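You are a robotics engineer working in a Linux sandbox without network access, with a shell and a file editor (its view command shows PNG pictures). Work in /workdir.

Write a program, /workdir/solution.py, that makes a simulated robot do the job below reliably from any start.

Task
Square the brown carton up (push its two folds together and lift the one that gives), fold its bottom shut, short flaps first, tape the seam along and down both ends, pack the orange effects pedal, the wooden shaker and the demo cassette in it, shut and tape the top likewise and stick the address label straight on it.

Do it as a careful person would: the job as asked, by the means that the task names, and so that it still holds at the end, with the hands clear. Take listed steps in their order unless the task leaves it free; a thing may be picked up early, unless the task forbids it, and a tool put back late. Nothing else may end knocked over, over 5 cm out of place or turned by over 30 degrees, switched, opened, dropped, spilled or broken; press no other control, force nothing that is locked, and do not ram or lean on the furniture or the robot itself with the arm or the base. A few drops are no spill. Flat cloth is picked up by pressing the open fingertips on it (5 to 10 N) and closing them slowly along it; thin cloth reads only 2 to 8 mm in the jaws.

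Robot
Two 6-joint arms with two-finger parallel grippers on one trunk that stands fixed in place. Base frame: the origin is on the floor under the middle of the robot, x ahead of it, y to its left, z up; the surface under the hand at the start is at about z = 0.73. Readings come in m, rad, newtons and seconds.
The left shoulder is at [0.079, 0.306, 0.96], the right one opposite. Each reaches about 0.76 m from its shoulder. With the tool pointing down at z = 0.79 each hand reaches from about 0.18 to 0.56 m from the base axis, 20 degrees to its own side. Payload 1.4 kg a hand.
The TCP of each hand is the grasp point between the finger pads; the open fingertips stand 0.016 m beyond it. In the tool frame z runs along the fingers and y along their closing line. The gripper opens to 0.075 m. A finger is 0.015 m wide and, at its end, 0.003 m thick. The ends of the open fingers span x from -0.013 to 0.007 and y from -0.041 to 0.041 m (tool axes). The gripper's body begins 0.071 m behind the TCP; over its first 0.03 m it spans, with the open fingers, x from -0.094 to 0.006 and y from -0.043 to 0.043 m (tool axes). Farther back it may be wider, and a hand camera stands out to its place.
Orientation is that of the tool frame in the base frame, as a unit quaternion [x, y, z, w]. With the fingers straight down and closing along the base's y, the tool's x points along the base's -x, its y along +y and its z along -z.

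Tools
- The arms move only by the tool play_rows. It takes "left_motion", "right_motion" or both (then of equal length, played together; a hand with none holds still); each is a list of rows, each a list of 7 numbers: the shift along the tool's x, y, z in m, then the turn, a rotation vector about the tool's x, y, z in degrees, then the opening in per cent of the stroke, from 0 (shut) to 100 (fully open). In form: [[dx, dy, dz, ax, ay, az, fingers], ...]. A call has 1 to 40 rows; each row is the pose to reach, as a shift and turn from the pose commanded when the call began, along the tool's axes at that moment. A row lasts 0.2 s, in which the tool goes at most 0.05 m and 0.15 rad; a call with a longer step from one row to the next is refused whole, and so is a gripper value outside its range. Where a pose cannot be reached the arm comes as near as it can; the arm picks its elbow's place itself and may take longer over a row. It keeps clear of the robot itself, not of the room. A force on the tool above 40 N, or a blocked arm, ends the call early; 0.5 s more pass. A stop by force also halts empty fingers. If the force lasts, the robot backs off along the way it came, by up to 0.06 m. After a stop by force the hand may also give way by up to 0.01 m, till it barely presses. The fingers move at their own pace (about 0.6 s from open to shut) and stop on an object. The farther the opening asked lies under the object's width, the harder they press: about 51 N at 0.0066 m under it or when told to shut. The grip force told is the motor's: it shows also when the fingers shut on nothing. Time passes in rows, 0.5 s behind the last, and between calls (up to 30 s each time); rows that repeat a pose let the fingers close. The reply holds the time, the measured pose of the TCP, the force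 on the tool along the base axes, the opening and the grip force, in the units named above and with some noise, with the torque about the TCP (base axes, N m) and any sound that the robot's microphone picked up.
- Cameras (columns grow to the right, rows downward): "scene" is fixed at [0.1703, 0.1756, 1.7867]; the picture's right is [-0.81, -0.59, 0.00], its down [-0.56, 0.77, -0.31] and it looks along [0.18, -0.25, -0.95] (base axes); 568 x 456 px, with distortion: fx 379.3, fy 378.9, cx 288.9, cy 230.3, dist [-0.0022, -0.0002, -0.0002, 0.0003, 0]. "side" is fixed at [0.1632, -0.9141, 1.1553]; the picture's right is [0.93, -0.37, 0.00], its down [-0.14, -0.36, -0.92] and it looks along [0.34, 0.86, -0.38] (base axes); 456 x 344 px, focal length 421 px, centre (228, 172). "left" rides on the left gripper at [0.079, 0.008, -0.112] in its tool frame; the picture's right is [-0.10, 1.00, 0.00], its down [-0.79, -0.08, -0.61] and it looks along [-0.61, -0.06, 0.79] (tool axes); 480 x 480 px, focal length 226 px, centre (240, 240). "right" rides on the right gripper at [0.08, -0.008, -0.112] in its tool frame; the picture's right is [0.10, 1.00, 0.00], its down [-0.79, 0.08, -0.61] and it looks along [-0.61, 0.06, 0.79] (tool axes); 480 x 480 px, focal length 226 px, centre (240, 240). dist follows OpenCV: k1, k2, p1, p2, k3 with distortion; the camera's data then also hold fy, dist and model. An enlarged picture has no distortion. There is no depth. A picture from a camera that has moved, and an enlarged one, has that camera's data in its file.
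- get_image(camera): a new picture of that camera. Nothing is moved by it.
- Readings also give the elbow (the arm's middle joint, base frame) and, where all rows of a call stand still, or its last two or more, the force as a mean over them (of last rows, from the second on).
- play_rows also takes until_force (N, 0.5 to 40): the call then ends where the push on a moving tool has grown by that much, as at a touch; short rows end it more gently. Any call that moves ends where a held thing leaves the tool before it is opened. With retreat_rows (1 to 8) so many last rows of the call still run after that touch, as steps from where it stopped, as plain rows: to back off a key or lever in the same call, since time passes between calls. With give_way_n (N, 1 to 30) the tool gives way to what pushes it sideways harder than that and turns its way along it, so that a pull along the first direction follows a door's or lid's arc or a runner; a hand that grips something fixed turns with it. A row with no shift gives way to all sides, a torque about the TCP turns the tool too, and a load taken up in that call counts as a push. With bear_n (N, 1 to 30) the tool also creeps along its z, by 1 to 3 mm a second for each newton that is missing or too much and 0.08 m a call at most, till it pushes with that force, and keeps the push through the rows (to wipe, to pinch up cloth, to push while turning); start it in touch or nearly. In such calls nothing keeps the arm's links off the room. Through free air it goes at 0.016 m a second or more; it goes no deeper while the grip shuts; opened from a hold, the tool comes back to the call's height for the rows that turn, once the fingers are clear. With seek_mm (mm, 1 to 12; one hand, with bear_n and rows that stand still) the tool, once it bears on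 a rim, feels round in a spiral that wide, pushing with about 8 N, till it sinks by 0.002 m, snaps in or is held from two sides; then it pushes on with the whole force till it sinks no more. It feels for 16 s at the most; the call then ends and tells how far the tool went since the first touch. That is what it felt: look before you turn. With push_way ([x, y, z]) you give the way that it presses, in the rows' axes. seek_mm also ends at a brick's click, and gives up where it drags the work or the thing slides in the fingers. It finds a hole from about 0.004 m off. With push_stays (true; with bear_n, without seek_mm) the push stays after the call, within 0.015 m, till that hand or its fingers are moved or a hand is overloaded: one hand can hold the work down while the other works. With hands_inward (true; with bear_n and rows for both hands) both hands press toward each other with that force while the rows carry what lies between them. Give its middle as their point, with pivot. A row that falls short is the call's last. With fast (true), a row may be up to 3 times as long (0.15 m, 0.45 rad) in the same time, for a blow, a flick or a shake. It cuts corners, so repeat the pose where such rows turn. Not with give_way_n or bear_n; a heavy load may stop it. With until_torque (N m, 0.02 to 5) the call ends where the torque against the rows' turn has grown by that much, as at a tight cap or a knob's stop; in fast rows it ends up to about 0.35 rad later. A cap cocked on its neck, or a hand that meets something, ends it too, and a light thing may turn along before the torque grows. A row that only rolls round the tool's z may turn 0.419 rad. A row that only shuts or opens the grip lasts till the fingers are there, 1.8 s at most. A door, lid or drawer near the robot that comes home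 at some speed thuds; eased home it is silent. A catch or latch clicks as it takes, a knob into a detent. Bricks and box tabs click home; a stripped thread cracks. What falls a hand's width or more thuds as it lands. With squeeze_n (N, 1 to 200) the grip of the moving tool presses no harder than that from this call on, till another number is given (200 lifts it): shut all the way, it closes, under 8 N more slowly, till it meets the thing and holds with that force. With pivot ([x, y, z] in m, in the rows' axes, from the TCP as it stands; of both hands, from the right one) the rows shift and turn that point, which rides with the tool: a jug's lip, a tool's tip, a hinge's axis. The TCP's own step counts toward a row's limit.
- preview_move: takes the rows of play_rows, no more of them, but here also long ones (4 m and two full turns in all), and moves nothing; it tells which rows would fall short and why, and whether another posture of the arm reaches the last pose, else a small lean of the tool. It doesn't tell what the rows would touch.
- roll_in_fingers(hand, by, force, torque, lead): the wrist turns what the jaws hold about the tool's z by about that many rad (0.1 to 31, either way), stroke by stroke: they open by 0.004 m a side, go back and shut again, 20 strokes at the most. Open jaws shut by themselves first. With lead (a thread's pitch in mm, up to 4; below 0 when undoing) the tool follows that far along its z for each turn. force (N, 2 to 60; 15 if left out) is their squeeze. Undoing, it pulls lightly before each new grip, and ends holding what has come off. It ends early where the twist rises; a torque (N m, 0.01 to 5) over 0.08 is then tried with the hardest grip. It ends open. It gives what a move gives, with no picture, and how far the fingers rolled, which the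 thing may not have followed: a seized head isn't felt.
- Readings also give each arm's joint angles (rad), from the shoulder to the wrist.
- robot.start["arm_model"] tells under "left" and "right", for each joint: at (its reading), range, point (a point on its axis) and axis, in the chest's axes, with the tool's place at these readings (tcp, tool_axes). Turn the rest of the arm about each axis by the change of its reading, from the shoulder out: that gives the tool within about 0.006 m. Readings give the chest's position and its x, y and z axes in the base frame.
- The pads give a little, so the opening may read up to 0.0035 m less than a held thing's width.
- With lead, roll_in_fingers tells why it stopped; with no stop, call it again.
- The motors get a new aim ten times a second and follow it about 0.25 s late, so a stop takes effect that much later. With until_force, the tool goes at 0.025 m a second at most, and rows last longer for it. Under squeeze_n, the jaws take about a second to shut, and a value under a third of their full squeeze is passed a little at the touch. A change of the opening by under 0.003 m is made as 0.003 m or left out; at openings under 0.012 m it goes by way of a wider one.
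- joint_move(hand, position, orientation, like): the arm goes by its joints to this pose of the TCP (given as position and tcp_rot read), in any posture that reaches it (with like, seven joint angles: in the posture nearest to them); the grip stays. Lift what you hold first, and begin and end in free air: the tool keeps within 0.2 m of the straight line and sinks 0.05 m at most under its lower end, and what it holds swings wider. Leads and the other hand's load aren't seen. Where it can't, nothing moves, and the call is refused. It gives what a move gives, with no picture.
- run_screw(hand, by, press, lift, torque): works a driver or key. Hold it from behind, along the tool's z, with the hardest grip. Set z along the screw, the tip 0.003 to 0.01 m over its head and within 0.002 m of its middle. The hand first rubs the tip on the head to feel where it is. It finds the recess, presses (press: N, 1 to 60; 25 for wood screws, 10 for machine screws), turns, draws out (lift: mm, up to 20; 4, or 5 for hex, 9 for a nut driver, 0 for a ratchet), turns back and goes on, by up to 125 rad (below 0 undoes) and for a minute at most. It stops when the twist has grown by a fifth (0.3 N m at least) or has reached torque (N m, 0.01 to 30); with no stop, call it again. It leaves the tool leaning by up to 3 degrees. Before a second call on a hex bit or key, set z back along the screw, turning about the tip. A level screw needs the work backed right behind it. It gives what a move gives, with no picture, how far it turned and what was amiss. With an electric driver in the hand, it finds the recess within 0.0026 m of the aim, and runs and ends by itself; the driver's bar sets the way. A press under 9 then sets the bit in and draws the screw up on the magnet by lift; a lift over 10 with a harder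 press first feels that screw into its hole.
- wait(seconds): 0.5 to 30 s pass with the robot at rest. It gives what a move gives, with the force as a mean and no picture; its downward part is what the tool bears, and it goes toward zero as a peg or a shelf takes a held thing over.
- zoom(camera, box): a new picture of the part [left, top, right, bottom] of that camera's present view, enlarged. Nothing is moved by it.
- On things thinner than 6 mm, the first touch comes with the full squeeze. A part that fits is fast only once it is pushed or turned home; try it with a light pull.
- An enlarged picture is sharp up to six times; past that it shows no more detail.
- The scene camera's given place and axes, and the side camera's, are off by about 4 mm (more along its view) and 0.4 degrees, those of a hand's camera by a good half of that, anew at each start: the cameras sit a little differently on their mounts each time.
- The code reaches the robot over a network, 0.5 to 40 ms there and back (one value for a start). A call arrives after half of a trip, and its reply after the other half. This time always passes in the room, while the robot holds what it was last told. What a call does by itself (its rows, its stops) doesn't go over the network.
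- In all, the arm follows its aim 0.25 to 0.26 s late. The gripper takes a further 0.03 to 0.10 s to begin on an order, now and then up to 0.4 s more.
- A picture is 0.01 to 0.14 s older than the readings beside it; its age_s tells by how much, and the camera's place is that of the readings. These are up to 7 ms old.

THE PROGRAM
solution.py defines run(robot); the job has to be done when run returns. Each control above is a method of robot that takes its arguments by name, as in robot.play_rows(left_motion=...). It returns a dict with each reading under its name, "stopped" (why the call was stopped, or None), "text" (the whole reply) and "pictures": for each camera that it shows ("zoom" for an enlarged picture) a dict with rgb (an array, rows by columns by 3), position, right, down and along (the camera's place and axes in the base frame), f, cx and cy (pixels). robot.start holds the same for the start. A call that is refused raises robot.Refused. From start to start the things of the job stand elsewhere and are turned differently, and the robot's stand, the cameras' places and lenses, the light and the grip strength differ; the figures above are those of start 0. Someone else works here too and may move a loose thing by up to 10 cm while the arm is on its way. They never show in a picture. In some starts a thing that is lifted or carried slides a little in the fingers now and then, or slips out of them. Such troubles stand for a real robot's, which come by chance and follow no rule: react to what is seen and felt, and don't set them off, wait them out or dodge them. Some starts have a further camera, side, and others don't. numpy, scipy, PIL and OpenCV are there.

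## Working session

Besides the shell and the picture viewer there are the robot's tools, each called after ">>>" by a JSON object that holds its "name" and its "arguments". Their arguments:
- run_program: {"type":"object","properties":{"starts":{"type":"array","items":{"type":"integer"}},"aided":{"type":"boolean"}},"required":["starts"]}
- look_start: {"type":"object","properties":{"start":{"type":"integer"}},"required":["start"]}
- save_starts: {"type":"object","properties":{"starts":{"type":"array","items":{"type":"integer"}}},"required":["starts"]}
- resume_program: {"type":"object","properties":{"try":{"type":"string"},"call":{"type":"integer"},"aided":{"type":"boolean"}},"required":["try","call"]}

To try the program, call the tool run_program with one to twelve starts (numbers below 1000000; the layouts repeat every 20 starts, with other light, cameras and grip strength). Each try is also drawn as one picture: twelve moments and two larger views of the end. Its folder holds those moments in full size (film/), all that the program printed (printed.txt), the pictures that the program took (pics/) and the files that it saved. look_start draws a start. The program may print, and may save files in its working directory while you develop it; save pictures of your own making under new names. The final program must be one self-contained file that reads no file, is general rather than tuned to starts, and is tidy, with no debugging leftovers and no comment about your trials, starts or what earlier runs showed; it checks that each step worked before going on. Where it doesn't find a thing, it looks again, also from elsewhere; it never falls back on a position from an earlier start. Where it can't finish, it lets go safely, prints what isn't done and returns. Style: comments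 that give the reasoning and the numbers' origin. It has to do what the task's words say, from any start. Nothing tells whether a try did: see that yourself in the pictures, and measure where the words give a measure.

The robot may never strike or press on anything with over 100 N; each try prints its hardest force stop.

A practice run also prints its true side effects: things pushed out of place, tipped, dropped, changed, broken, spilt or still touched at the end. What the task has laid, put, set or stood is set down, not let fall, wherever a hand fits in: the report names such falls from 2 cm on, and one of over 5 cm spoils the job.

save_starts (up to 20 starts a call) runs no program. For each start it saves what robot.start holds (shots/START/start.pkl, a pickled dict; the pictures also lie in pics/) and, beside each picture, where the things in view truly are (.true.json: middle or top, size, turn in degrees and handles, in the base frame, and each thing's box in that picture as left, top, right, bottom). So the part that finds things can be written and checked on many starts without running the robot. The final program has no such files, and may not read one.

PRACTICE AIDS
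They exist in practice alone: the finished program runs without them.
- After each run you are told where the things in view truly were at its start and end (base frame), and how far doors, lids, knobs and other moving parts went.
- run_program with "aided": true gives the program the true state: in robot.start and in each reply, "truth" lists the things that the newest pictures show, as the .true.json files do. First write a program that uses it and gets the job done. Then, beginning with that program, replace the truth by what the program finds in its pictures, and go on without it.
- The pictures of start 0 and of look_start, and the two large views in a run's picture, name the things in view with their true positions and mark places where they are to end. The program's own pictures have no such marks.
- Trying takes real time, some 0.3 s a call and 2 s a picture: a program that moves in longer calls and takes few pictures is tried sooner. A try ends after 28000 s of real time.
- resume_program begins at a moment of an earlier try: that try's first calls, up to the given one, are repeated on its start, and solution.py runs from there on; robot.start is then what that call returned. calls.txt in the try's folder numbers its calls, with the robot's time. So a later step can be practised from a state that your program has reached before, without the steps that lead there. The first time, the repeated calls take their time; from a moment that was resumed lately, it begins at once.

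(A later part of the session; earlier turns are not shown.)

```bash
cd /workdir; cat src/m_tape.py src/q_job.py src/o_pack.py
```

```text
from l_fold import *

ROLLER, ROLLER_RADIUS = vec(0.1415, -0.05, 0.029), 0.012  # the roller's middle, in the gun's frame
END = LONG + CARD / 2 + ROLLER_RADIUS  # from the carton's middle to that of a roller on an end wall
LEG = 0.062  # how far down the ends the roller goes; the tape stops about 15 mm short of that
STICK = 6.0  # N on the roller: the tape sticks where it is rolled on with about 4, and the joints' friction takes up to 2
ANCHOR = 13.0  # N on the carton's top keep it from sliding under that, at a friction of 0.3 both above and below


def strip(top):
    """The roller's place along the seam and over the top, and the gun's pitch, at the turning points of a strip.

    The tape wraps the roller on one side only, so the gun has to pitch forward as it goes round the carton. On a high
    carton it pitches further, which keeps its handle under the left arm. At 39 degrees its blade meets the last wall.
    """
    return ((-END - 0.02, -0.055, -10), (-END, 0.012, -10), (0.04, 0.012, 25),
            (END, 0.012, np.interp(top, (0.105, 0.179), (62, 78))), (END, -LEG, 50), (END, -LEG, 33), (END + 0.03, -LEG, 45))


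def gun_at(frame, top, along, up, pitch):
    """The gun's frame with its roller over the seam, which it follows from right to left."""
    return frame * Pose((-along, 0, top + up), aim(vec(0, -1, 0), vec(sin(pitch), 0, -cos(pitch)))) * Pose(-ROLLER)


def leaning(azimuth, lean, roll):
    """Tool axes that lean from straight down toward an azimuth; at roll 0 the camera is underneath."""
    return aim(heading(azimuth) * sin(lean)[..., None] - UP * cos(lean)[..., None], -UP) @ turn(UP, roll)


def holding(frame, top, lean, yaw=0.0):
    """The open left hand with one fingertip on each long flap."""
    return frame * tipped(xyz(-0.03, 0, top), leaning(yaw + 0 * lean, lean, 0))


def least_gap(some, others):
    """The gap between two sets of balls, for each of a stack of them."""
    if len(some) > 40:
        return in_parts(least_gap, some, others, size=40)
    a, b = some[..., :3], others[..., :3]
    square = dot(a, a)[..., None] + dot(b, b)[..., None, :] - 2 * a @ b.swapaxes(-1, -2)
    return (np.sqrt(np.abs(square)) - some[..., 3, None] - others[..., None, :, 3]).min((-1, -2))


def tape_contrast(picture, middles, across):
    """How much redder and how much lighter a strip is at these points than beside it; 1 is the least that tape shows.

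    Tape goes 0.7 of the step from card's colour to its roll's (0.2 in deep shade), or shines where it mirrors a lamp.
    Bare card differs by under 0.05 in both. Places that the robot hides are left out.
    """
    pixels = picture.view.pixel((middles[:, None] + np.outer((-0.012, 0.012, -0.042, 0.042), across)).reshape(-1, 3))
    tint, light = log_colour(picture.view.rgb)
    step = vec(*TINTS["tape"]) - TINTS["card"]
    images = (tint @ step / (step @ step) / 0.12, light / 0.12)
    contrast = np.column_stack([sample(image, pixels).reshape(-1, 4) @ vec(1, 1, -1, -1) / 2 for image in images])
    log("tape", np.round(contrast.T, 1).tolist())  #D
    return contrast[sample(picture.hidden * 1.0, pixels).reshape(-1, 4).max(1) == 0]


class Taper(Folder):
    """Tapes the seam with the tape gun."""

    tape_look = None  # the contrast of the taped seam in the scene camera

    def strip_room(self, frames, top):
        """The right hand's stations for a strip, and the balls that the gun goes through."""
        guns = [gun_at(frames, top, *point) for point in strip(top)]
        balls = np.vstack([block.balls(0.025) for block in self.things["tape gun"].blocks])
        return ([("right", gun * gun_grasp(), 0.024, []) for gun in guns], np.concatenate([placed(balls, gun) for gun in guns], -2))

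    def last_turn(self, frames, top):
        """The gun's frames on its way round the left end, and the right hand's commands for them."""
        guns = [gun_at(frames, top, *point) for point in strip(top)[3:6]]
        return guns, [self.arm["right"].pushing(gun * gun_grasp(), (GUN_WEIGHT * UP, gun(GUN_MIDDLE)), (force, gun(ROLLER)))
                      for gun, force in zip(guns, (-STICK * UP, STICK * frames.R[..., 0], STICK * frames.R[..., 0]))]

    def anchors(self, frames, top, styles):
        """For each style and frame: the left hand pressing on the far flap, past the gun at the left end; and its ease."""
        left, (guns, commands) = self.arm["left"], self.last_turn(frames, top)
        balls = np.vstack([block.balls(0.02) for block in self.things["tape gun"].blocks])
        swept = np.concatenate([placed(balls, gun) for gun in guns], -2)
        passing = np.concatenate([self.guard("right", command) for command in commands], -2)
        lid = span((-LONG, LONG), (-SHORT, SHORT), (0, top))
        poses, eases = [], []
        for along, *angles in zip(*styles):
            tool = tipped(vec(-along, 0.046, top), leaning(*angles))
            pose = frames * tool
            room = np.minimum(least_gap(arm_balls(left, left.solve(pose)[0], hand_balls(0.0))[:, 16:], swept),
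                              least_gap(self.guard("left", self.pressing("left", pose, -ANCHOR * UP)), passing) - 0.005)
            poses.append(pose)
            # Pressed down near its corner, the carton would swing round that.
            eases.append(np.minimum(self.ease("left", pose, self.fixed(), (), 0.0), room / 0.03) - 800 * max(along - 0.06, 0) ** 2
                         - (clearance(placed(hand_balls(0.0)[8:], tool), [lid]) < 0.001))
        return Pose.stack(poses), np.array(eases)

    def anchor(self, top):
        """Pin the carton down with the left hand and pull against the roller's push, where the robot lets the gun go by."""
        frame = self.carton.frame
        styles = grid((0.03, 0.045, 0.06, 0.075, 0.09), np.arange(-60, -14, 15), (55, 65), np.arange(-90, 1, 30))
        poses, eases = self.anchors(Pose.stack([frame]), top, styles)
        for k in np.argsort(-eases[:, 0])[[0, 1, 2, 4, 7, 11, 16, 22]]:
            pose = poses[k, 0]
            command = self.pressing("left", pose, -ANCHOR * UP - 2.5 * frame.R[:, 0])
            log("anchor", np.round(eases[k], 2), np.array(styles)[:, k])  #D
            self.travel("left", pose.moved(0.025 * UP), self.obstacles())
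            if self.allowed({"left": [command] * 4, "right": [self.cmd["right"]] + self.last_turn(frame, top)[1]}):
                return self.move({"left": [pose, command]}, speed=0.08, hold=1)
        self.park("left", self.obstacles())

    def seal(self):
        """Tape the seam, and once more if there are bare places."""
        strips = 0
        while not (self.carton.flaps.min() == 90 and self.taped()):
            strips += 1
            if strips > 4:
                raise Failed("the tape does not cover the seam")
            try:
                self.tape()
            except Slipped:
                self.lift_off("left")
                self.lost("right")
            self.track()

    def seam_contrast(self):
        seam = self.carton.frame(xyz(np.linspace(-0.097, 0.097, 17), 0, self.carton.top()))
        across = self.carton.frame.R[:, 1]
        sides = np.vstack([seam + 0.045 * across, seam - 0.045 * across])
        self.clear_view(sides, self.obstacles())
        return tape_contrast(self.look("scene", sides), seam, across)

    def taped(self):
        """Whether there is tape on the whole seam, and 40 mm down both ends."""
        frame, seam = self.carton.frame, self.seam_contrast()
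        self.tape_look, shown = np.median(seam, 0), list(seam)
        for hand, side in SIDE.items():
            leg = frame(xyz(side * (LONG + CARD / 2), 0, self.carton.top() - vec(0.034, 0.04, 0.046)))
            self.face(hand, leg.mean(0), side * frame.R[:, 0])
            # An end may lie in deep shade, where a third of the contrast has to do; the mean takes the grain out.
            contrast = tape_contrast(self.look(hand), leg, frame.R[:, 1])
            shown += [3 * contrast.mean(0)] if len(contrast) else []
            self.park(hand, self.obstacles(), np.vstack(self.carton.shape()))
        return all(np.abs(contrast).max() > 1 for contrast in shown)

    def tape(self):
        carton = self.carton
        top = carton.top()
        stations, swept = self.strip_room(Pose.stack([carton.frame]), top)
        self.arrange(stations, 0.0, swept)
        self.park("left", self.obstacles())
        self.fetch(self.things["tape gun"], uses(self.things["tape gun"]))
        rest, tool = self.last_seen, self.held["right"][1]
        self.travel("right", self.bearing_load("right", gun_at(carton.frame, top, -END - 0.04, 0, -10) * tool), self.obstacles(), 0.15)
        self.check_hold("right")
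        self.hold_shut(top)
        self.first_end(top)
        # The tape keeps the flaps shut from here on, and the roller's own pressure keeps the carton in its place.
        carton.reshape(flaps=np.full(4, 90.0), colours=("card", "tape"))
        self.lift_off("left", -0.5 * carton.frame.R[:, 0])
        self.move({"left": [0.0]})
        self.park("left", self.obstacles() + [Cloud("gun", swept[0])])
        self.second_end(top)
        self.lift_off("left")
        self.park("left", self.obstacles(), np.vstack(carton.shape()))
        self.put("right", rest)

    def hold_shut(self, top):
        """Press both long flaps down with the left hand, which also keeps the carton from sliding under the roller.

        Each flap takes 6.5 N near its edge. The less the hand leans, the harder it can press.
        """
        carton = self.carton
        lean, yaw = grid(np.arange(20, 66, 5), np.arange(-30, 31, 10))
        poses = holding(carton.frame, top, lean, yaw)
        ease = self.rate([("left", poses.moved(rise * UP), 0.06, [carton.body()]) for rise in (0, 0.08)], self.obstacles(carton)[1:])
        pose = poses[int((np.minimum(5 * ease, 1) - np.abs(yaw) / 100 - lean / 30).argmax())]
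        log("holder", round(ease.max(), 2), np.round(pose.R[:, 2] @ carton.frame.R, 2))  #D
        push = 0.25 * carton.frame.R[:, 0] - UP
        self.reach("left", pose.moved(0.08 * UP), 0.06)
        self.move({"left": [pose.moved(0.045 * UP), self.pressing("left", pose.moved(0.02 * UP), 8 * push), 0.04]}, speed=0.06, hold=2)
        log("flaps hold it up", np.round(1000 * (self.tip("left")[2] - BENCH - top)), np.round(carton.flaps))  #D
        # Two folded flaps hold the hand up by 11 to 17 mm; one that it has missed is still too upright.
        if carton.flaps.min() < 90 and self.tip("left")[2] - BENCH - top < 0.007:
            self.lift_off("left")
            self.doubt(3)
            raise Failed("a flap stands open")
        lag = LAG
        for _ in range(5):
            # A hand that the flaps still hold up lags by that much more; one that is taken for blocked stops pressing.
            high = max(self.tip("left")[2] - BENCH - top, 0)
            if self.move({"left": self.pressing("left", pose.moved(high * UP), 16 * push, lag)}, speed=0.04, hold=2):
                lag -= 0.008
            elif high < 0.005:
                break
        if not -0.015 < self.tip("left")[2] - BENCH - top < 0.012:
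            self.lift_off("left")
            raise Failed("the flaps can't be held shut")
        peek(self, f"held {carton.frame.inv()(self.tip('left'))} {self.force('left')}")  #D

    def roller(self, top):
        """Where the roller is: along the seam, and over the top."""
        x, _, z = self.carton.frame.inv()((self.pose("right") * self.held["right"][1].inv())(ROLLER))
        return -x, z - top

    def roll(self, top, along, up, pitch, forward=0.0, down=0.0, hold=1):
        """Bring the roller to a place and have it push there with these forces; returns where it has got to."""
        frame, tool = self.carton.frame, self.held["right"][1]
        gun = gun_at(frame, top, along, up, pitch)
        command = self.bearing_load("right", gun * tool, (-forward * frame.R[:, 0] - down * UP, gun(ROLLER)))
        self.move({"right": command}, speed=0.04, spin=15, hold=hold)
        self.check_hold("right")
        log(now(self), "roll", np.round([along * 1000, up * 1000, pitch, forward, down]), np.round(1000 * frame.inv()((self.pose("right") * tool.inv())(ROLLER)) * (-1, 1, 1) - (0, 0, 1000 * top)), np.round((self.force("right") + 4.3 * UP) @ frame.R))  #D
        return self.roller(top)

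    def first_end(self, top):
        """Roll the tape up the right end and onto the top."""
        self.roll(top, *strip(top)[0])
        # Where the roller meets the wall tells where the carton is, as the gun lies in the hand.
        wall = -END
        self.carton.frame *= Pose((wall - self.roll(top, wall + 0.002, -LEG, -10, 2.5, hold=2)[0], 0, 0))
        slid = 0.0
        for up, force in ((-LEG, STICK + 1.5), (0, STICK + 0.5)):  # the tape's end has to take hold
            # The wall and the arm give 3 mm; more than that is the carton sliding on, unless the roller is over the edge.
            along, up = self.roll(top, wall, up, -10, force)
            more = max(along - wall - 0.007, 0) * (up < 0.003)
            self.carton.frame, slid = self.carton.frame * Pose((-more, 0, 0)), slid + more
        peek(self, "leg", self.carton.frame(LONG, 0, top - 0.03), 0.09)  #D
        # Under pressure the roller would snap over the edge and run on loose, so it is set down anew just behind it.
        self.roll(top, wall, 0.004, -10, 0, hold=0)
        for along in wall + vec(0.02, 0.025, 0.03):
            self.roll(top, along - 0.008, 0.024, -10, hold=0)
            self.roll(top, along, 0.018, -10, hold=0)
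            level = self.roll(top, along, ROLLER_RADIUS, -10, 0.1, STICK + 1)[1]
            if level > 0.003:
                break
        else:
            level = ROLLER_RADIUS  # with the tape stuck on, the only way out is to go on and cut it
        self.roll(top, max(-0.04 - slid, along), level, -8, 0.6, STICK + 1, hold=2)
        peek(self, "first end", self.carton.frame(LONG, 0, top - 0.03), 0.09)  #D

    def second_end(self, top):
        """Roll on along the seam and down the left end, and cut the tape."""
        level, steep, u = self.roller(top)[1], strip(top)[3][2], self.carton.frame.R[:, 0]
        for along, pitch in ((0.02, 15), (0.05, 35), (0.07, 55), (0.085, steep)):
            along, level = self.roll(top, along, level, pitch, 0.6, STICK + 1, hold=2)
        peek(self, "top")  #D
        self.anchor(top)
        peek(self, f"anchor {self.carton.frame.inv()(self.tip('left'))} {self.force('left')}")  #D
        for along in np.arange(along + 0.006, END + 0.015, 0.006):
            wall, up = self.roll(top, along, level, steep, 0.6, STICK if along < LONG else 4)
            if up < level - 0.008:
                break
        # Pressed to the wall less than a centimetre under the edge, the roller would climb back over that.
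        level, first = level - ROLLER_RADIUS, 0.013
        wall, up = self.roll(top, max(wall, END - 0.006), level - first, steep, -1.5)
        for down, pitch in ((first + max(up - level + first, 0), steep), (0.038, (steep + 50) / 2), (LEG, 50)):
            self.roll(top, wall, level - down, pitch, -STICK, 0.6)
        peek(self, f"second end {self.carton.frame.inv()(self.tip('left'))} {self.force('left')}")  #D
        wall, up = self.roller(top)
        for pitch in (42, 33):
            self.roll(top, wall, up, pitch, -3, hold=2)
        self.roll(top, wall + 0.035, up, 45)
        peek(self, "cut")  #D
from p_label import *


class Worker(Labeller):
    """The whole job."""

    def steps(self):
        """Each step goes on from whatever it finds, so it can be tried again."""
        return [("find the things", self.survey),
                ("square the carton up", lambda: (self.reserve((FIRST_TOP, SECOND_TOP)), self.square())),
                ("stand it up", lambda: self.stand((FIRST_TOP, SECOND_TOP))),
                ("fold its bottom shut", self.shut),
                ("tape the bottom", self.secure),
                ("turn it over", self.turn_over),
                *[(f"pack the {name}", lambda name=name: self.pack(self.things[name])) for name in STOWAGE],
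                ("fold its top shut", self.shut),
                ("tape the top", self.secure),
                ("stick the label on", self.label),
                ("put the tape gun back", self.tidy)]

    def shut(self):
        if self.carton.sealed and not self.carton.folded:
            self.bring_to_work((SECOND_TOP,))
        self.close()
        self.bring_to_work((self.carton.top(),))

    def secure(self):
        """Tape an end; a long flap that stands too upright to be held down is first folded anew."""
        long_flaps = self.carton.flaps[2:]
        if long_flaps.min() < 35:
            self.doubt(2 + long_flaps.argmin())
            self.shut()
        self.seal()

    def tidy(self):
        """Lay the tape gun where it was found, or as near to that as the carton lets it."""
        gun = self.things["tape gun"]
        self.find(gun)
        far, angle = gun.frame.gap(gun.home)
        if far > 0.025 or angle > 15 * DEG:
            shifts = flat_pose(*grid((-0.02, 0, 0.02), (-0.02, 0, 0.02), (-15, 0, 15)))
            frames = gun.home * Pose(shifts.p - BENCH * UP, shifts.R)
            frames = frames[self.has_room(gun, frames)]
            self.shift(gun, frames, -10 * np.linalg.norm(frames.p - gun.home.p, axis=1) - np.abs(bearing((gun.home.inv() * frames).R[..., 0])) / 50)
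        for hand in HANDS:
            self.park(hand, self.obstacles(), np.vstack(self.carton.shape()))

    def withdraw(self):
        """Set down what the hands hold, and take them clear."""
        for hand in HANDS:
            if hand not in self.held:
                now = self.pose(hand)
                self.move({hand: [now] + [self.width(hand) + 0.01] * 3 + [now * Pose(-0.04 * UP)]}, speed=0.06, squeeze_n=200)
                self.load[hand] = np.zeros((0, 4))
                self.park(hand, self.obstacles(), WORK_AREA)
        for hand, (thing, _) in list(self.held.items()):
            if self.width(hand) < 0.01:
                self.lost(hand)
            else:
                self.put(hand, self.last_seen)

    def attempt(self, step):
        """Try a step up to four times; returns what went wrong the last time, or None."""
        carton, failure, self.least_ease = self.carton, None, 0.0
        for _ in range(4):
            try:
                if failure:
                    self.withdraw()
                    if carton.frame is not None:
                        self.track("flat", "lying", "standing")
                if isinstance(failure, Cramped):
                    self.least_ease -= 0.1
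                    if carton.stance == "standing":
                        self.drag(*self.work_places((carton.top(),)))
                        self.bring_to_work((carton.top(),))
                    elif carton.stance == "flat":
                        self.lay_out()
                    elif not carton.sealed:
                        self.spread(0)  # which also lays the tube where its mouth can be reached
                step()
                return None
            except Exception as trouble:  # whatever it is, the hands must not be left in the work
                log("TROUBLE", traceback.format_exc()[-700:])  #D
                failure = trouble
        return failure


def run(robot):
    worker = Worker(robot)
    steps = worker.steps()
    for k, (_, step) in enumerate(steps):
        failure = worker.attempt(step)
        if failure:
            worker.attempt(worker.withdraw)
            print(f"Stopped, because {failure}. Not done: " + "; ".join(name for name, _ in steps[k:]) + ".")
            return
    print("The carton is packed, taped and labelled.")
from n_turn import *


def stowing(frame, along, height, lean):
    """The right hand in or over the open carton, with its camera over the near flap."""
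    return frame * by_tip(xyz(along, STOW_TIP[1] + 0.0005 * (STOW_LEAN - lean), height), xyz(0, -sin(lean), -cos(lean)), vec(0, -1, 0))


class Packer(Turner):
    """Packs the three things."""

    def pack(self, thing):
        for _ in range(3):
            self.uncover(thing)
            self.fetch(thing, uses(thing))
            try:
                return self.stow(thing)
            except Slipped:
                self.lost("right")
        raise Failed(f"the {thing.name} keeps slipping out of the hand")

    def uncover(self, thing):
        """Clear the way to a thing that neither hand can get at: of loose things, and then of the carton."""
        ways = [("right", uses(thing), 1.0)] + [(hand, grasps(thing), 0.0) for hand in HANDS]
        others = [other for other in self.loose() if other is not thing]

        def best_way(*but):
            found = [(score, hand, pose) for hand, choices, _ in ways for score, _, pose in self.ways_to_take(hand, thing, choices, *but)]
            return max(found, key=lambda way: way[0], default=(-9, None, None))

        for _ in range(2):
            if best_way()[0] > 0:
                return
            self.find(thing)
        past_carton, ideal = best_way(*others), best_way(self.carton, *others)
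        if ideal[1] is None:
            raise Failed(f"the {thing.name} is out of both hands' reach")
        enough = min(0, ideal[0] - 0.3)
        room = [Cloud("arms", self.taking_room(thing, *(past_carton if past_carton[0] > enough else ideal)[1:]))]
        for other in others:
            if not self.put_aside(other, room + self.zone):
                self.put_aside(other, room)
        if best_way()[0] <= enough:
            self.draw_off(thing, ways)

    def taking_room(self, thing, hand, pose):
        return self.arm_at(hand, Pose.stack([pose, pose * Pose(-0.06 * UP)]), self.opening_for(thing))

    def draw_off(self, thing, ways):
        """Slide the carton off a thing, to where the right hand can still pack it."""
        carton = self.carton
        frames = flat_pose(*grid(np.arange(0.28, 0.5, 0.02), np.arange(-0.46, 0.05, 0.03), np.arange(-110, -35, 10)))
        frames = frames[self.ground.depth(frames(self.footprint().corners()[::2] * 0.8)).min(-1) > 0]
        frames = frames[clearance(placed(carton.blocks[0].balls(0.025), frames), self.obstacles(carton)[1:] + self.trunk) > 0.01]
        stations = [("right", stowing(frames, STOWAGE[thing.name][0], height, lean), 0.03, []) for height, lean in ((STOW_TIP[2], STOW_LEAN), (0.26, -30))]
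        packable, best = self.rate(stations, self.obstacles(carton, thing)[1:]), np.full(len(frames.p), -9.0)
        for hand, choices, bonus in ways:
            for score, _, pose in self.ways_to_take(hand, thing, choices, carton)[:8]:
                gap = clearance(placed(self.taking_room(thing, hand, pose), frames.inv()), carton.blocks)
                best = np.maximum(best, np.minimum(score, gap / 0.02 - 0.3) + bonus * (gap > 0.015))
        worth = best + comfort(np.minimum(packable, 0.5)) + self.nearness(carton, frames) - carton.frame.gap(frames)[1] / 2
        order = np.argsort(-worth)[:24]
        log("uncover", np.round(worth[order[0]], 2), np.round(best[order[0]], 2), np.round(packable[order[0]], 2))  #D
        self.zone, self.site = [], []
        self.drag(frames[order], worth[order])

    def stow(self, thing):
        """Lower what the right hand holds into the carton."""
        for _ in range(3):
            way = self.hold_over(thing)
            if self.confirm("right", self.carton):
                break
        # The arm's errors are taken out while the thing still hangs free; once it touches, it would drag the carton along.
        for pose in way[1:]:
            error = np.clip(self.cmd["right"].p - self.pose("right").p, -0.012, 0.012)
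            self.glide({"right": pose.moved(error)}, speed=0.07, hold=1)
        for _ in range(2):
            high = self.tip("right")[2] - BENCH - STOW_TIP[2]
            if high > 0.001:
                self.move({"right": self.cmd["right"].moved(-min(high, 0.008) * UP)}, speed=0.04, hold=1)
        self.check_hold("right")
        log("release", np.round(1000 * self.carton.frame.inv()(self.tip("right"))), self.force("right"), self.width("right"))  #D
        self.move({"right": [self.width("right") + 0.009]}, hold=3)
        self.let_go("right", None)
        self.glide({"right": way[::-1]}, speed=0.1)

    def hold_over(self, thing):
        """Bring a thing over its place in the carton; returns the tool's way down from there."""
        carton, along = self.carton, STOWAGE[thing.name][0]
        # High up the wrist can't hold the tool upright, so it leans away from the robot there.
        leans = np.arange(-5, -41, -5)
        hanging = placed(self.load["right"], stowing(Pose(), 0, 0, leans))
        heights = carton.blocks[0].half[2] * 2 + 0.015 - (hanging[..., 2] - hanging[..., 3]).min(-1)
        ease = self.ease("right", stowing(carton.frame, along, heights, leans), self.obstacles(carton))
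        k = int((np.minimum(ease, 0.6) + leans / 200).argmax())
        way = [stowing(carton.frame, along, height, np.interp(height, (0.1, heights[k]), (STOW_LEAN, leans[k])))
               for height in np.linspace(heights[k], STOW_TIP[2] + 0.008, 6)]
        log("stow", thing.name, leans[k], round(heights[k], 3), np.round(ease[k], 2), np.round(self.arm["right"].solve(Pose.stack(way))[1], 2))  #D
        self.make_way("right", Pose.stack(way))
        self.travel("right", self.bearing_load("right", way[0]), self.obstacles(), speed=0.15)
        self.check_hold("right")
        return way
```

```bash
cd /workdir; cat t/p31.py; cat t/ckl.py; cat t/r7.py; cat t/dbg.py; ls runs/112_start56/pics | head -40; sed -n 1,40p runs/112_start56/log.txt | cut -c1-200
```

```text
import os; os.environ['V']='2'
from dry import *
def show(run,mark,name):
    b=load(run,mark,Dry); t=b.things[name]
    print('==',run,name,P(t.frame),'home',P(t.home),'carton',P(b.carton.frame),{k[:4]:P(v.frame) for k,v in b.things.items() if v.frame is not None})
    print([ (o.name,np.round(o.frame.p*1000).astype(int).tolist(),np.round(o.half*1000).astype(int).tolist()) for o in b.ground.blocks if np.linalg.norm(o.frame.p[:2]-t.frame.p[:2])<0.35])
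    for hand,ch,n in (('right',uses(t),'use'),('right',grasps(t),'gr'),('left',grasps(t),'gr')):
        tools,coming,liking=ch; poses=t.frame*coming; ease=b.can_take(hand,t,poses); k=ease.argmax()
        def w(p):
            arm=b.arm[hand]; q,m=arm.solve(p); balls=arm_balls(arm,q,b.carried(hand,b.opening_for(t)))
            r={f"{o.name}.{i}:":float(clearance(balls,[o])/0.03) for i,o in enumerate(b.obstacles(t)[1:]+b.trunk)}; r['core']=float(b.body_gap(hand,q)/0.03)
            r[f'joint{np.minimum(q-arm.low,arm.high-q).argmin()}']=float(m/0.35)
            return [(k,round(r[k],2)) for k in sorted(r,key=r.get)[:2]]
        print(hand,n,round(ease[k],2),(ease>0.08).sum(),w(poses[k]),w(poses[k]*Pose(-0.06*UP)))
    return b
if __name__=='__main__':
    show('112_start40','close1','tape gun'); show('112_start72','pedal','shaker'); show('112_start56','pedal','shaker'); show('112_start47','close1','tape gun')
from off import *
import builtins, types
builtins.save=builtins.keep=lambda *a:None; builtins.log=print; builtins.peek=lambda *a,**k:None; builtins.now=lambda b:''
def load(run,name,cls):
    d=sorted(glob.glob(f'/workdir/runs/{run}*'))[0]
    k=[l.split() for l in open(d+'/marks.txt') if l.split()[0]==name][-1][2]
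    d,start,_,_=pickle.load(open(f'/workdir/ck/{k}.pkl','rb'))
    b=cls(types.SimpleNamespace(start=start)); d.pop("trunk"); d.pop("loose",0); b.__dict__.update(d)
    def play(rows,options):
        for h in rows[-1]: b.cmd[h],b.grip[h]=rows[-1][h]
        setq(b,{h:b.arm[h].solve(b.cmd[h])[0] for h in HANDS})
        for h in HANDS: b.state[h+'_grip_width']=b.grip[h] if h not in b.held else 0.022
        m=min(b.arm[h].solve(Pose.stack([r[h][0] for r in rows]))[1].min() for h in rows[0])
        if m<0: print('   !! out of reach',list(rows[0]),round(m,2))
    b.play=play; b.wait=lambda *a:None; b.track=lambda *a:None; b.confirm=lambda *a:True; b.find=lambda *a:None
    return b
def pic(b,run,name,cam='scene'):
    import json; from PIL import Image
    d=sorted(glob.glob(f'/workdir/runs/{run}*'))[0]; j=json.load(open(f'{d}/pics/{name}.json')); j['rgb']=np.array(Image.open(f'{d}/pics/{name}.png').convert('RGB'))
    return b.develop(cam,j)
from r6 import *
import q_job
from q_job import *
q_job.traceback=traceback
class Dev(Worker):
    def __init__(s,r): super().__init__(r); B[0]=s
TAGS='survey square stand close1 seal1 turn pedal shaker cassette close2 seal2 label tidy'.split()
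def stage(k):
    def f(b):
        bad=b.attempt(b.steps()[k][1])
        if k==0: errors(b)
        if k==8: inside(b,'all')
        if bad: raise bad
    return f
STEPS=[(t,stage(k)) for k,t in enumerate(TAGS)]
def run(robot): stages(robot,Dev,STEPS)
import pickle, os, json, glob, types, traceback, time
from h_survey import *
from PIL import Image
np.set_printoptions(precision=4,suppress=True,linewidth=200)
_log=None
def log(*a):
    global _log
    if _log is None: _log=open('log.txt','a')
    print(*a,file=_log); _log.flush()
import builtins; builtins.log=log
OFF=[0]; TRUTH={}; SHOTS=[]
def now(b): return f"[{OFF[0]+b.robot._n-1} t={b.state['t']:.0f}]"
def st(b,h,tag=''):
    P=b.pose(h); e=P.p-b.cmd[h].p
    log(now(b),f"{tag} {h}: tip",np.round(P(0,0,TIP)*1000).astype(int),'lag',np.round(e*1000).astype(int),'F',b.force(h),'w',b.width(h))
def carton_truth(b):
    T=b.state.get('truth') or []
    c=[t for t in T if t['name']=='brown carton']
    sh=lambda n:''.join(w[0] for w in n.split()[2:])
    A={sh(t['name']):t['now'] for t in T if 'now' in t and 'carton' in t['name']}
    th=A.get('lw',A.get('rw',180-A.get('bw',999)))
    return f'th={th:.0f} '+' '.join(f"{k}={A[k]:.0f}" for k in sorted(A,key=lambda k:k[::-1]) if k[-1]=='f' and abs(A[k])>1.5)+' '+' '.join(f"{t['centre']} {t['yaw']:.0f} {t['tilt']}" for t in c)
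builtins.st=st; builtins.now=now; builtins.carton_truth=carton_truth
def peek(b,tag='',X=None,r=0.22,cam='side'):
    """a picture for my own eyes, and the carton's true state"""
    P=b.robot.start.get('pictures',{}) if not hasattr(b,'allcams') else b.allcams
    if cam not in P: cam='scene'
    X=b.things['carton'].middle() if X is None else X
    v=View(P[cam]); u=v.pixel(X); k=r*v.f[0]/v.pose.inv()(X)[2]
    try:
        r=b.call('zoom',camera=cam,box=np.clip([u[0]-k,u[1]-k*.8,u[0]+k,u[1]+k*.8],0,np.r_[v.size,v.size]).tolist())
        n=OFF[0]+b.robot._n-1; save(f'pk{n:03d}',r['pictures']['zoom']['rgb']); open('peeks.txt','a').write(f'{n:03d} {tag}\n')
    except b.robot.Refused as e: log('zoom refused')
    log(now(b),'peek',tag,carton_truth(b))
builtins.peek=peek
_call=Body.call
def _spy(self,name,**a):
    r=_call(self,name,**a)
    for t in r.get('truth') or []: TRUTH[t['name']]=t
    if r.get('stopped'): log(now(self),"  !!",r['stopped'][:110])
    if name=='play_rows' and not r.get('stopped') and re.search('short|near as|clear of',r['text']): log(now(self),'  !!',[l[:200] for l in r['text'].split('\n') if re.search('short|near as|clear of',l)])
    H=[l for l in r.get('text','').split('\n') if 'sound' in l or 'microphone' in l]
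    if H: log(now(self),'  !! heard:',H)
    return r
Body.call=_spy
_dev=Looker.develop
def _develop(self,camera,data):
    p=_dev(self,camera,data); self.last=p; return p
Looker.develop=_develop
def keep(name,obj): pickle.dump(obj,open(name+'.pkl','wb'))
def drawn(view,hulls,im=None,col=(255,0,255)):
    im=view.rgb.copy() if im is None else im
    for h in hulls: cv2.polylines(im,[cv2.convexHull((view.pixel(h).clip(-5e3,5e3)*16).round().astype(np.int32))],True,col,1,cv2.LINE_AA,4)
    return im
def save(name,rgb): Image.fromarray(np.ascontiguousarray(rgb)).save(name+'.png')
NAMES={'effects pedal':('orange effects pedal',90),'shaker':('wooden shaker',90),'cassette':('demo cassette',0),'label':('address label',90),'tape gun':('tape gun',0)}
def errors(b):
    out=[]
    for k,(v,o) in NAMES.items():
        t=b.things[k]; x=[t for n,t in TRUTH.items() if v in n and 'centre' in t]
        if x and t.frame is not None: out.append(f"{k[:3]} {np.round((t.frame.p[:2]-x[0]['centre'][:2])*1000)} {wrap(bearing(t.frame.R[:,0])-x[0]['yaw']-o,180):.1f}")
    log('errors',*out)
def key(state): return '%.2f_%.4f_%.4f'%(state['t'],sum(state['left_position']),sum(state['right_position']))
def stages(robot,cls,steps):
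    """steps: list of (name, function(b))"""
    done=None
    if robot.start['t']>0:
        num=lambda k: np.array([float(x) for x in k.split('_')])
        far=lambda f: np.abs((num(os.path.basename(f)[:-4])-num(key(robot.start)))*(1,300,300)).sum()
        f=min(glob.glob('/workdir/ck/*.pkl'),key=far); log('resume',f,key(robot.start))
        d,start,done,OFF[0]=pickle.load(open(f,'rb'))
        b=cls(types.SimpleNamespace(start=start)); d.pop("trunk"); d.pop("loose",0); b.__dict__.update(d); b.robot=robot
        if not all(hasattr(z,"name") and z.name!="work" for z in b.zone): b.zone=[]
        b.state.update({k:v for k,v in robot.start.items() if k!='pictures'})
    else:
        start=dict(robot.start); b=cls(robot); b.allcams=start['pictures']
    names=[n for n,_ in steps]
    for name,s in steps[names.index(done)+1 if done else 0:]:
        t0=time.time()
        try: s(b)
        except Exception:
            log(traceback.format_exc()[-600:]); peek(b,'failed') if b.things['carton'].frame is not None else 0; return
        b.wait(0.5); n=OFF[0]+robot._n-1
        pickle.dump(({k:v for k,v in b.__dict__.items() if k not in('robot','last')},start,name,n),open(f'/workdir/ck/{key(b.state)}.pkl','wb'))
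        os.symlink(f'/workdir/ck/{key(b.state)}.pkl',f'ck_{name}.pkl') if 0 else open('marks.txt','a').write(f'{name} {n} {key(b.state)}\n')
        log(f'MARK {name} call {n} t={b.state["t"]:.0f} real {time.time()-t0:.0f} MB {__import__("resource").getrusage(0).ru_maxrss>>10}')
builtins.save=save; builtins.keep=keep
000_left.json
000_left.png
000_right.json
000_right.png
000_scene.json
000_scene.png
000_side.json
000_side.png
005_scene.json
005_scene.png
006_scene.json
006_scene.png
007_zoom.json
007_zoom.png
008_zoom.json
008_zoom.png
012_left.json
012_left.png
015_left.json
015_left.png
019_left.json
019_left.png
023_left.json
023_left.png
026_left.json
026_left.png
030_left.json
030_left.png
037_right.json
037_right.png
041_right.json
041_right.png
044_right.json
044_right.png
048_right.json
048_right.png
052_right.json
052_right.png
057_right.json
057_right.png
errors eff [-1. -1.] -0.1 sha [ 108. -787.] -89.6 cas [-1.  1.] 1.2 lab [-2.  0.] 0.5 tap [3. 3.] -0.7
MARK survey call 69 t=101 real 90 MB 203
places [  0.38  -0.24 -66.  ] [-0.08 -3.45]
[71 t=110] track 0.99 [  0.292  -0.272 -58.066] 88 [0. 0. 0. 0.] | true th=2  [0.292, -0.272, 0.732] -58 0 
arrange 87 0.15 -1.4 [0.27, 0.35, 0.5, 0.43, 0.28, 1.0]
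shift tape gun right 2.73 [ 0.3725 -0.5781  9.3003] [  0.44  -0.68 -15.  ]
confirm tape gun 0.81 [ 3.5 -3.1  1. ]
[78 t=134] taken tape gun right 0.0218 [ 0.26  0.   -0.97]
shift cassette right 3.73 [ 0.5095 -0.1911 83.2278] [  0.22  -0.5  -75.  ]
confirm cassette 0.77 [ 2.2  9.8 -0.1]
[94 t=159] taken cassette right 0.0164 [ 0.26  0.   -0.97]
arrange 3 0.25 1.0 [0.4, 0.4, 0.53, 0.52]
drag [  0.2919  -0.272  -58.0662] [  0.3319  -0.252  -58.0662] 0 15
[109 t=189] peek slid 0.0000 [-3.  0. -1.] [-2.9 -1.5  8. ] th=2  [0.329, -0.25, 0.732] -59 0
[112 t=195] track 0.99 [  0.329  -0.249 -58.619] 88 [0. 0. 0. 0.] | true th=2  [0.329, -0.25, 0.732] -59 0 
arrange 122 0.23 0.94 [0.23, 0.29, 0.47, 0.43, 0.38, 1.0]
spread 0.004 [ 0.4 -0.5 -1. ] [ 0.7  1.3 -1. ] 0.09 0.04 12
confirm carton 0.25 [-1.3  0.   1.5]
[119 t=222] track 0.99 [  0.329  -0.249 -58.238] 88 [0. 0. 0. 0.] | true th=-819  [0.329, -0.25, 0.732] -59 0 
[120 t=222] track 0.99 [  0.329  -0.25  -58.416] 88 [0. 0. 0. 0.] | true th=-819  [0.329, -0.25, 0.732] -59 0 
arrange 186 0.23 0.93 [0.33, 0.67, 0.88, 0.43, 0.5, 1.0]
spread 0.03 [ 0.4 -0.1 -1. ] [ 0.7  1.3 -1. ] 0.09 0.04 12
landed left -0.0032 [-0.111  0.031 -0.   ]
landed right 0.0012 [0.267 0.03  0.005]
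[130 t=248] push 4 0 [-0.102  0.032  0.003] [0.262 0.03  0.007]
[131 t=250] push 10 0 [-0.101  0.033  0.003] [0.26  0.03  0.007]
[132 t=252] push 13 0 [-0.101  0.033  0.004] [0.258 0.03  0.01 ]
[133 t=253] push 16 8 [-0.102  0.033  0.004] [0.254 0.027 0.018]
[134 t=255] push 16 15 [-0.102  0.033  0.003] [0.253 0.027 0.033]
[135 t=256] push 12.8 25 [-0.103  0.033  0.003] [0.252 0.026 0.057]
[136 t=258] push 9.6 40 [-0.104  0.032  0.003] [0.245 0.028 0.092]
[137 t=258] peek 40 th=2  [0.327, -0.245, 0.756] -60 14
radius 0.1656164266400484
[138 t=261] push 5 20 [-0.108  0.032  0.001] [0.252 0.028 0.053]
[139 t=263] push 0 0 [-0.109  0.031  0.   ] [0.26  0.028 0.011]
[143 t=273] track 0.99 [  0.328  -0.245 -59.565] 88 [0. 0. 0. 0.] | true th=-819  [0.327, -0.245, 0.732] -60 0 
arrange 186 0.32 1.05 [0.37, 0.69, 0.79, 0.43, 0.67, 1.0]
spread 0.03 [ 0.4 -0.1 -1. ] [ 0.7  1.3 -1. ] 0.09 0.04 12
confirm carton 0.03 [1.2 1.4 0.1]
[149 t=299] track 0.99 [  0.328  -0.245 -59.781] 88 [0. 0. 0. 0.] | true th=-819  [0.327, -0.245, 0.732] -60 0 
```

```bash
cd /workdir; cat src/d_sight.py; cat src/n_turn.py
```

```text
from c_space import *

# Colours as (log R/G, log B/G) less those of the green bench top, which takes out each camera's cast.
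TINTS = {"bench": (0, 0), "grey": (0.2, 0.12), "card": (0.41, -0.18), "wood": (0.54, -0.33), "tape": (0.66, -0.76),
         "orange": (0.87, -1.25), "red": (1.25, -0.03), "blue": (-0.5, 0.28), "yellow": (0.33, -0.58)}
COLD = ("bench", "grey", "blue")


def log_colour(rgb):
    logs = np.log(cv2.GaussianBlur(rgb.astype(np.float32), (0, 0), 0.8) + 4)
    return logs[..., [0, 2]] - logs[..., 1:2], logs[..., 1]


def bench_tint(rgb):
    """The bench's colour in a picture of bench and card: where both of them are frequent."""
    tint = log_colour(rgb)[0].reshape(-1, 2)
    bins = np.arange(-0.5, 0.11, 0.01)
    counts = [ndimage.gaussian_filter(np.histogram2d(*(tint - TINTS[name]).T, bins=[bins, bins])[0], 2)
              for name in ("bench", "card")]
    return bins[list(np.unravel_index((counts[0] * counts[1]).argmax(), counts[0].shape))] + 0.005


def silhouette(view, hulls, scale=1):
    """The picture's mask of a union of convex bodies."""
    mask = np.zeros((scale * view.size[::-1]).astype(int), np.uint8)
    pixels = np.clip(((view.pixel(np.concatenate(hulls)) + 0.5) * scale - 0.5) * 16, -1e5, 1e5).round().astype(np.int32)
    first = 0
    for hull in hulls:
        cv2.fillConvexPoly(mask, cv2.convexHull(pixels[first:first + len(hull)]), 1, shift=4)
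        first += len(hull)
    return mask


def robot_hulls(arm, q, opening):
    """An arm as convex bodies with 4 mm to spare: two fingers, the gripper's parts, the links."""
    own = hand_balls(opening)
    balls, finger = arm_balls(arm, q, own), np.arange(48)
    parts = [finger[own[finger, 1] < 0], finger[own[finger, 1] > 0], np.r_[48:60], np.r_[60:63], np.r_[63:68],
             np.r_[68:75], np.r_[68, 75, 76], np.r_[62, 74, 77, 78]]
    rays = unit(np.vstack([CUBE, np.eye(3), -np.eye(3)]))
    return [(balls[part, None, :3] + (1.1 * balls[part, None, 3:] + 0.004) * rays).reshape(-1, 3) for part in parts]


class Picture:
    """A view with its colours sorted out. `hidden` marks what the robot itself covers."""

    def __init__(self, view, bench, hidden):
        self.view, self.hidden = view, hidden > 0
        tint, self.light = log_colour(view.rgb)
        self.far = {name: np.linalg.norm(tint - np.float32(bench + colour), axis=-1) for name, colour in TINTS.items()}
        bench = self.light[self.far["bench"] < 0.1]
        self.light -= np.median(bench if len(bench) else self.light)
        # Under a grey level of 12 the colour is noise; from 30 on it is sound.
        # What is grey and darker than the bench may be a part of the robot, and so tells nothing.
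        murky = (self.far["grey"] < 0.17) & (self.light < -0.3)
        self.trust = np.clip((view.rgb[..., 1] - 12.0) / 18, 0, 1) * ~self.hidden * ~murky

    def evidence(self, *names):
        """From 1 where a pixel has one of these colours to -1 where it has another; 0 where it can't be told."""
        if names[-1] == "white":
            # Paper is 0.45 to 0.8 lighter than the bench in log terms; other grey things here are darker than it.
            white = np.minimum(self.evidence("grey"), np.clip((self.light - 0.1) * 5, -1, 1)) * ~self.hidden
            return np.where(white > 0, white, self.evidence(*names[:-1])) if names[:-1] else white
        own = np.min([self.far[name] for name in names], 0)
        other = np.min([far for name, far in self.far.items() if name not in names], 0)
        evidence = np.clip(2 * (other - own) / (other + own), -1, 1) * self.trust
        if names[0] not in COLD:
            # Shade and sheen turn one warm colour into another, so those speak only weakly against each other.
            evidence[(evidence < 0) & (other < np.min([self.far[name] for name in COLD], 0))] *= 0.15
        return evidence.astype(np.float32)


def covered(view, evidence, hulls):
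    return float(np.vdot(evidence, silhouette(view, hulls).astype(np.float32)))


def best_fit(score, start, steps, rounds=3):
    """The parameters near `start` with the highest score; `steps` are their likely errors."""
    x, steps = np.array(start, float), np.array(steps, float)
    for size in 0.35 ** np.arange(rounds):
        simplex = np.vstack([0 * x, np.eye(len(x))]) - 1 / (len(x) + 1)
        simplex[0] = 0
        found = optimize.minimize(lambda d: -score(x + d * steps * size), 0 * x, method="Nelder-Mead",
                                  options=dict(initial_simplex=simplex, xatol=0.06, fatol=1e9, maxfev=60 * len(x)))
        x = x + found.x * steps * size
    return x


def agreement(view, evidence, hulls):
    """How well a shape matches, from 0 to 1: it has the colour inside its outline and lacks it just outside.

    A shape with less than half of its outline in sight matches the less for it.
    """
    inside = silhouette(view, hulls)
    width = int(np.clip(np.sqrt(inside.sum()) / 15, 1, 8))
    near, far = (cv2.dilate(inside, np.ones((2 * k + 1,) * 2, np.uint8)) for k in (1, 1 + width))
    inner, outer = evidence[inside > 0], evidence[far > near]
    whole = cv2.convexHull(view.pixel(np.concatenate(hulls)).astype(np.float32))
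    share = np.count_nonzero(outer) / (cv2.arcLength(whole, True) * width + 1)
    within, without = (np.maximum(part, 0).sum() / (np.abs(part).sum() + 1) for part in (inner, outer))
    return float(within - without) * min(1.0, share / 0.5)


def blobs(mask, least):
    """The pixels (column, row) of each patch of at least so many, the largest first."""
    count, labels, stats, _ = cv2.connectedComponentsWithStats(mask.astype(np.uint8))
    order = sorted(range(1, count), key=lambda i: -stats[i, cv2.CC_STAT_AREA])
    return [np.argwhere(labels == i)[:, ::-1] for i in order if stats[i, cv2.CC_STAT_AREA] >= least]
from m_tape import *

# The carton's height with the one end shut, and then with both.
FIRST_TOP, SECOND_TOP = FLAP + 2 * RIM + CARD / 2, 2 * RIM + CARD
# Held between two fingertips under its centre of gravity and a little in front of it, the carton swings over when lifted,
# and hangs 40 to 65 degrees short of upright. Their way from there (ahead, up, the left hand's roll): up, rolling to help
# it on; down till its edge is on the bench; and ahead, round that edge.
SWING = ((0, 0, 20), (0, 0.02, 20), (0, 0.045, 15), (-0.005, 0.065, 5), (-0.01, 0.065, -20),
         (-0.015, 0.04, -20), (0.005, 0.042, -20), (0.025, 0.038, -20), (0.035, 0.02, -20), (0.04, -0.004, -20))
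PIVOT = vec(0, -0.026, 0.089)
# How much each hand likes to point which way. The left one rolls: square to the wall, its fingertips would walk off their spot.
SWING_AIM = {"left": 4 * vec(0.83, -0.3, -0.47), "right": 0.5 * vec(-1, 0, 0)}
SWING_ROOM = span((-0.108, 0.108), (-0.165, 0.105), (0.02, 0.27))
SLAB = span((-0.108, 0.108), (-0.2, 0.115), (-0.05, 0.3))  # between the planes of its end walls: no place for the arms then


class Turner(Taper):
    """Chooses where the carton is worked on, brings it there and turns it over."""

    def work_room(self, frames, tops):
        """The stations that matter most for the choice of a work place, and the balls swept there."""
        stations, swept = [], [placed(self.footprint().balls(0.02), frames)]
        for top in tops:
            own, balls = self.strip_room(frames, top)
            stations += own + [("left", holding(frames, top + rise, 42), 0.06, []) for rise in (0, 0.08)]
            swept.append(balls)
        if FIRST_TOP in tops:
            swept.append(placed(SWING_ROOM.balls(0.02), frames))
        return stations, np.concatenate(swept, -2)

    @staticmethod
    def footprint():
        return upright(2 * LONG + CARD, 2 * SHORT + 0.02, FIRST_TOP)

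    def work_places(self, tops, frames=None):
        """Frames for the standing carton, the best first, and their worth for closing it at these heights."""
        taped, now = self.carton.stance == "standing" and self.carton.flaps.min() == 90, place_of(self.carton.frame)[2]
        if frames is None:
            places = grid(np.arange(0.38, 0.53, 0.02), np.arange(-0.32, -0.07, 0.02), np.arange(-70, -45, 4))
            if taped:
                places = np.hstack([places, grid(np.arange(0.38, 0.53, 0.01), np.arange(-0.32, -0.07, 0.01), [now])])
            frames = flat_pose(*places)
        worth, ease = self.judge(*self.work_room(frames, tops))
        worth += 15 * np.minimum(self.ground.depth(frames(self.footprint().corners()[::2] * 0.8)).min(-1), 0)
        # Of equally good places, those in the middle of what the arms can do leave the most room for error.
        worth -= 2 * np.linalg.norm(frames.p[:, :2] - (0.45, -0.2), axis=1) + np.abs(bearing(frames.R[..., 0]) + 57) / 100
        worth -= 0.6 * taped * (np.abs(bearing(frames.R[..., 0]) - now) > 1)  # a taped carton is more easily slid than turned
        order = np.argsort(-worth)[:300]
        frames, worth, ease = frames[order], worth[order], ease[order]
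        styles = np.array([(0.06, -45, 65, -60), (0.06, -45, 65, -30), (0.03, -45, 65, -60), (0.075, -45, 65, -45), (0.075, -30, 65, -30)], float).T
        more = [self.anchors(frames, top, styles)[1].max(0) for top in tops]
        if FIRST_TOP in tops:
            more.append(self.swing_ease(frames) + 0.1)
        worth += comfort(np.min([ease] + more, 0)) - comfort(ease)
        order = np.argsort(-worth)[:24]
        log("places", np.round(place_of(frames[order[0]]), 3), np.round(worth[order[[0, -1]]], 2))  #D
        return frames[order], worth[order]

    def reserve(self, tops):
        """Keep the best work place free of loose things from now on."""
        frames = self.work_places(tops)[0][:1]
        stations, swept = self.work_room(frames, tops)
        self.zone = self.room_for(stations, 0, swept)
        self.site = [upright(2 * LONG + 0.03, 2 * SHORT + 0.03, FIRST_TOP).within(frames[0])]

    def bring_to_work(self, tops):
        """Slide the carton back if it has strayed to where the gun can't follow it."""
        for _ in range(3):
            here = self.work_places(tops, Pose.stack([self.carton.frame]))[1][0]
            frames, worth = self.work_places(tops)
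            if here > min(worth[0] - 0.35, 0.9):
                return
            self.drag(frames, worth)

    def turn_over(self):
        """Turn the carton from its open end onto the taped one."""
        carton = self.carton
        for pivot in PIVOT - np.outer((0, 0.004, 0.01, 0.018), (0, 1, 0)):
            if not carton.sealed:
                self.swing(pivot)
                self.track("lying")
            self.stand((SECOND_TOP,))
            # The two ends have the same outline; only the tape tells them apart.
            if np.linalg.norm(np.median(self.seam_contrast(), 0) - self.tape_look) > 0.6 * np.linalg.norm(self.tape_look):
                self.reserve((SECOND_TOP,))
                return self.bring_to_work((SECOND_TOP,))
            carton.reshape(sealed=False, flaps=np.full(4, 90.0))
        raise Failed("the carton does not turn over")

    def stand(self, tops):
        for _ in range(3):
            if self.carton.stance == "lying":
                self.stand_up(*self.work_places(tops))
        if self.carton.stance == "lying":
            raise Failed("the carton does not stand up")

    @staticmethod
    def swinging(hand, frame, axes, k, gap=0.0, pivot=PIVOT):
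        """A hand with its fingertips at an end wall, at stage k of the swing; its axes are given in the carton's frame."""
        ahead, up, roll = SWING[k]
        return frame * tipped(pivot + vec(SIDE[hand] * (LONG + CARD / 2 + gap), ahead, up), axes @ turn(UP, roll * (hand == "left")))

    def swing_stations(self, hand, frame, axes):
        return [(hand, self.swinging(hand, frame, axes, k, gap), 0.0, []) for k, gap in ((0, 0.03), (0, 0), (4, 0), (-1, 0.02))]

    def swing_ease(self, frames):
        """For each frame: the ease of the right hand, which has to reach round the carton to turn it over."""
        arm, eases = self.arm["right"], []
        for style in vec((135, 50, 45), (135, 60, -165), (120, 70, 165), (135, 40, -150)):
            stations = self.swing_stations("right", frames, leaning(*style))
            links = arm_balls(arm, arm.solve(stations[1][1])[0], np.zeros((0, 4)))
            links[..., :3] = (links[..., :3] - frames.p[:, None]) @ frames.R
            eases.append(np.minimum(self.rate(stations, self.fixed()), clearance(links, [SLAB]) / 0.025))
        return np.max(eases, 0)

    def swing(self, pivot):
        carton = self.carton
        frame, u = carton.frame, carton.frame.R[:, 0]
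        axes = {}
        for h in HANDS:
            some = turn(vec(0, 1, 0), SIDE[h] * 90) @ orientations(60)
            axes[h] = some[self.styles_for(lambda _, i: [(*station[:3], [SLAB.within(frame)]) for station in self.swing_stations(h, frame, some[i])],
                                           1, some[..., 2] @ SWING_AIM[h])]
        self.arrange([station for h in HANDS for station in self.swing_stations(h, frame, axes[h])], 0.0,
                     placed(SWING_ROOM.balls(0.02), frame)[None])
        log("swing", [np.round(axes[h][0, :, 2], 2) for h in HANDS])  #D

        def tool(hand, k, gap=0.0):
            return self.swinging(hand, frame, axes[hand][0], k, gap, pivot)

        def squeezing(hand, k, force=6.5):
            """Enough to bear the carton's 1 N, and too little to keep it from swinging."""
            return self.pressing(hand, tool(hand, k), -SIDE[hand] * force * u + 0.5 * UP)

        for h in HANDS:
            self.reach(h, tool(h, 1, 0.03), 0.0)
        self.move({h: [tool(h, 0, 0.012), squeezing(h, 0, 2), squeezing(h, 0)] for h in HANDS}, speed=0.04, hold=2)
        peek(self, "swing " + " ".join(f"{np.round(1000 * frame.inv()(self.tip(h)))} {np.round(self.force(h) @ frame.R)}" for h in HANDS))  #D
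        length = (self.tip("right") - self.tip("left")) @ u
        for stages, speed, hold in (((1, 2, 3, 4), 0.04, 4), ((5, 6), 0.03, 0), ((7, 8, 9), 0.03, 2)):
            # If the carton has slid down between the fingertips, they are on its flaps and would bend them.
            force = 6.5 if (self.tip("right") - self.tip("left")) @ u > length - 0.004 else 2.5
            log("span", round(1000 * ((self.tip("right") - self.tip("left")) @ u - length), 1))  #D
            self.move({h: [squeezing(h, k, force) for k in stages] for h in HANDS}, speed=speed, spin=20, hold=hold)
            peek(self, ("hangs", "", "down")[stages[0] // 3])  #D
        self.move({h: [tool(h, -1), tool(h, -2, 0.03)] for h in HANDS}, speed=0.05)
        carton.frame = frame * Pose((0, 2 * pivot[1] + SWING[-1][0], 0))
        carton.reshape(sealed=True, shear=89.0, flaps=np.zeros(4), folded=0)  # the shut flaps have squared it
        for h in HANDS:
            self.park(h, self.obstacles(), np.vstack(carton.shape()))
```

```bash
cd /workdir; ls runs/112_start56/pics | grep png | sed -n 20,40p | tr '\n' ' '; grep -n "zoom\|get_image" runs/112_start56/calls.txt | sed -n 15,32p | cut -c1-200
```

```text
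057_right.png 061_zoom.png 062_zoom.png 063_zoom.png 066_scene.png 067_zoom.png 068_zoom.png 069_scene.png 070_zoom.png 071_zoom.png 072_scene.png 073_zoom.png 074_zoom.png 075_scene.png 076_zoom.png 077_zoom.png 078_scene.png 079_zoom.png 080_zoom.png 081_scene.png 085_zoom.png 42:42 73.8 s get_image
46:46 85.3 s get_image
49:49 93.5 s zoom
50:50 93.7 s zoom
51:51 93.8 s zoom
53:53 98.4 s get_image
54:54 98.5 s zoom
55:55 98.6 s zoom
56:56 98.6 s get_image
57:57 98.7 s zoom
58:58 98.7 s zoom
59:59 98.8 s get_image
60:60 98.9 s zoom
61:61 99.1 s zoom
62:62 99.2 s get_image
63:63 99.2 s zoom
64:64 99.4 s zoom
65:65 99.5 s get_image
```

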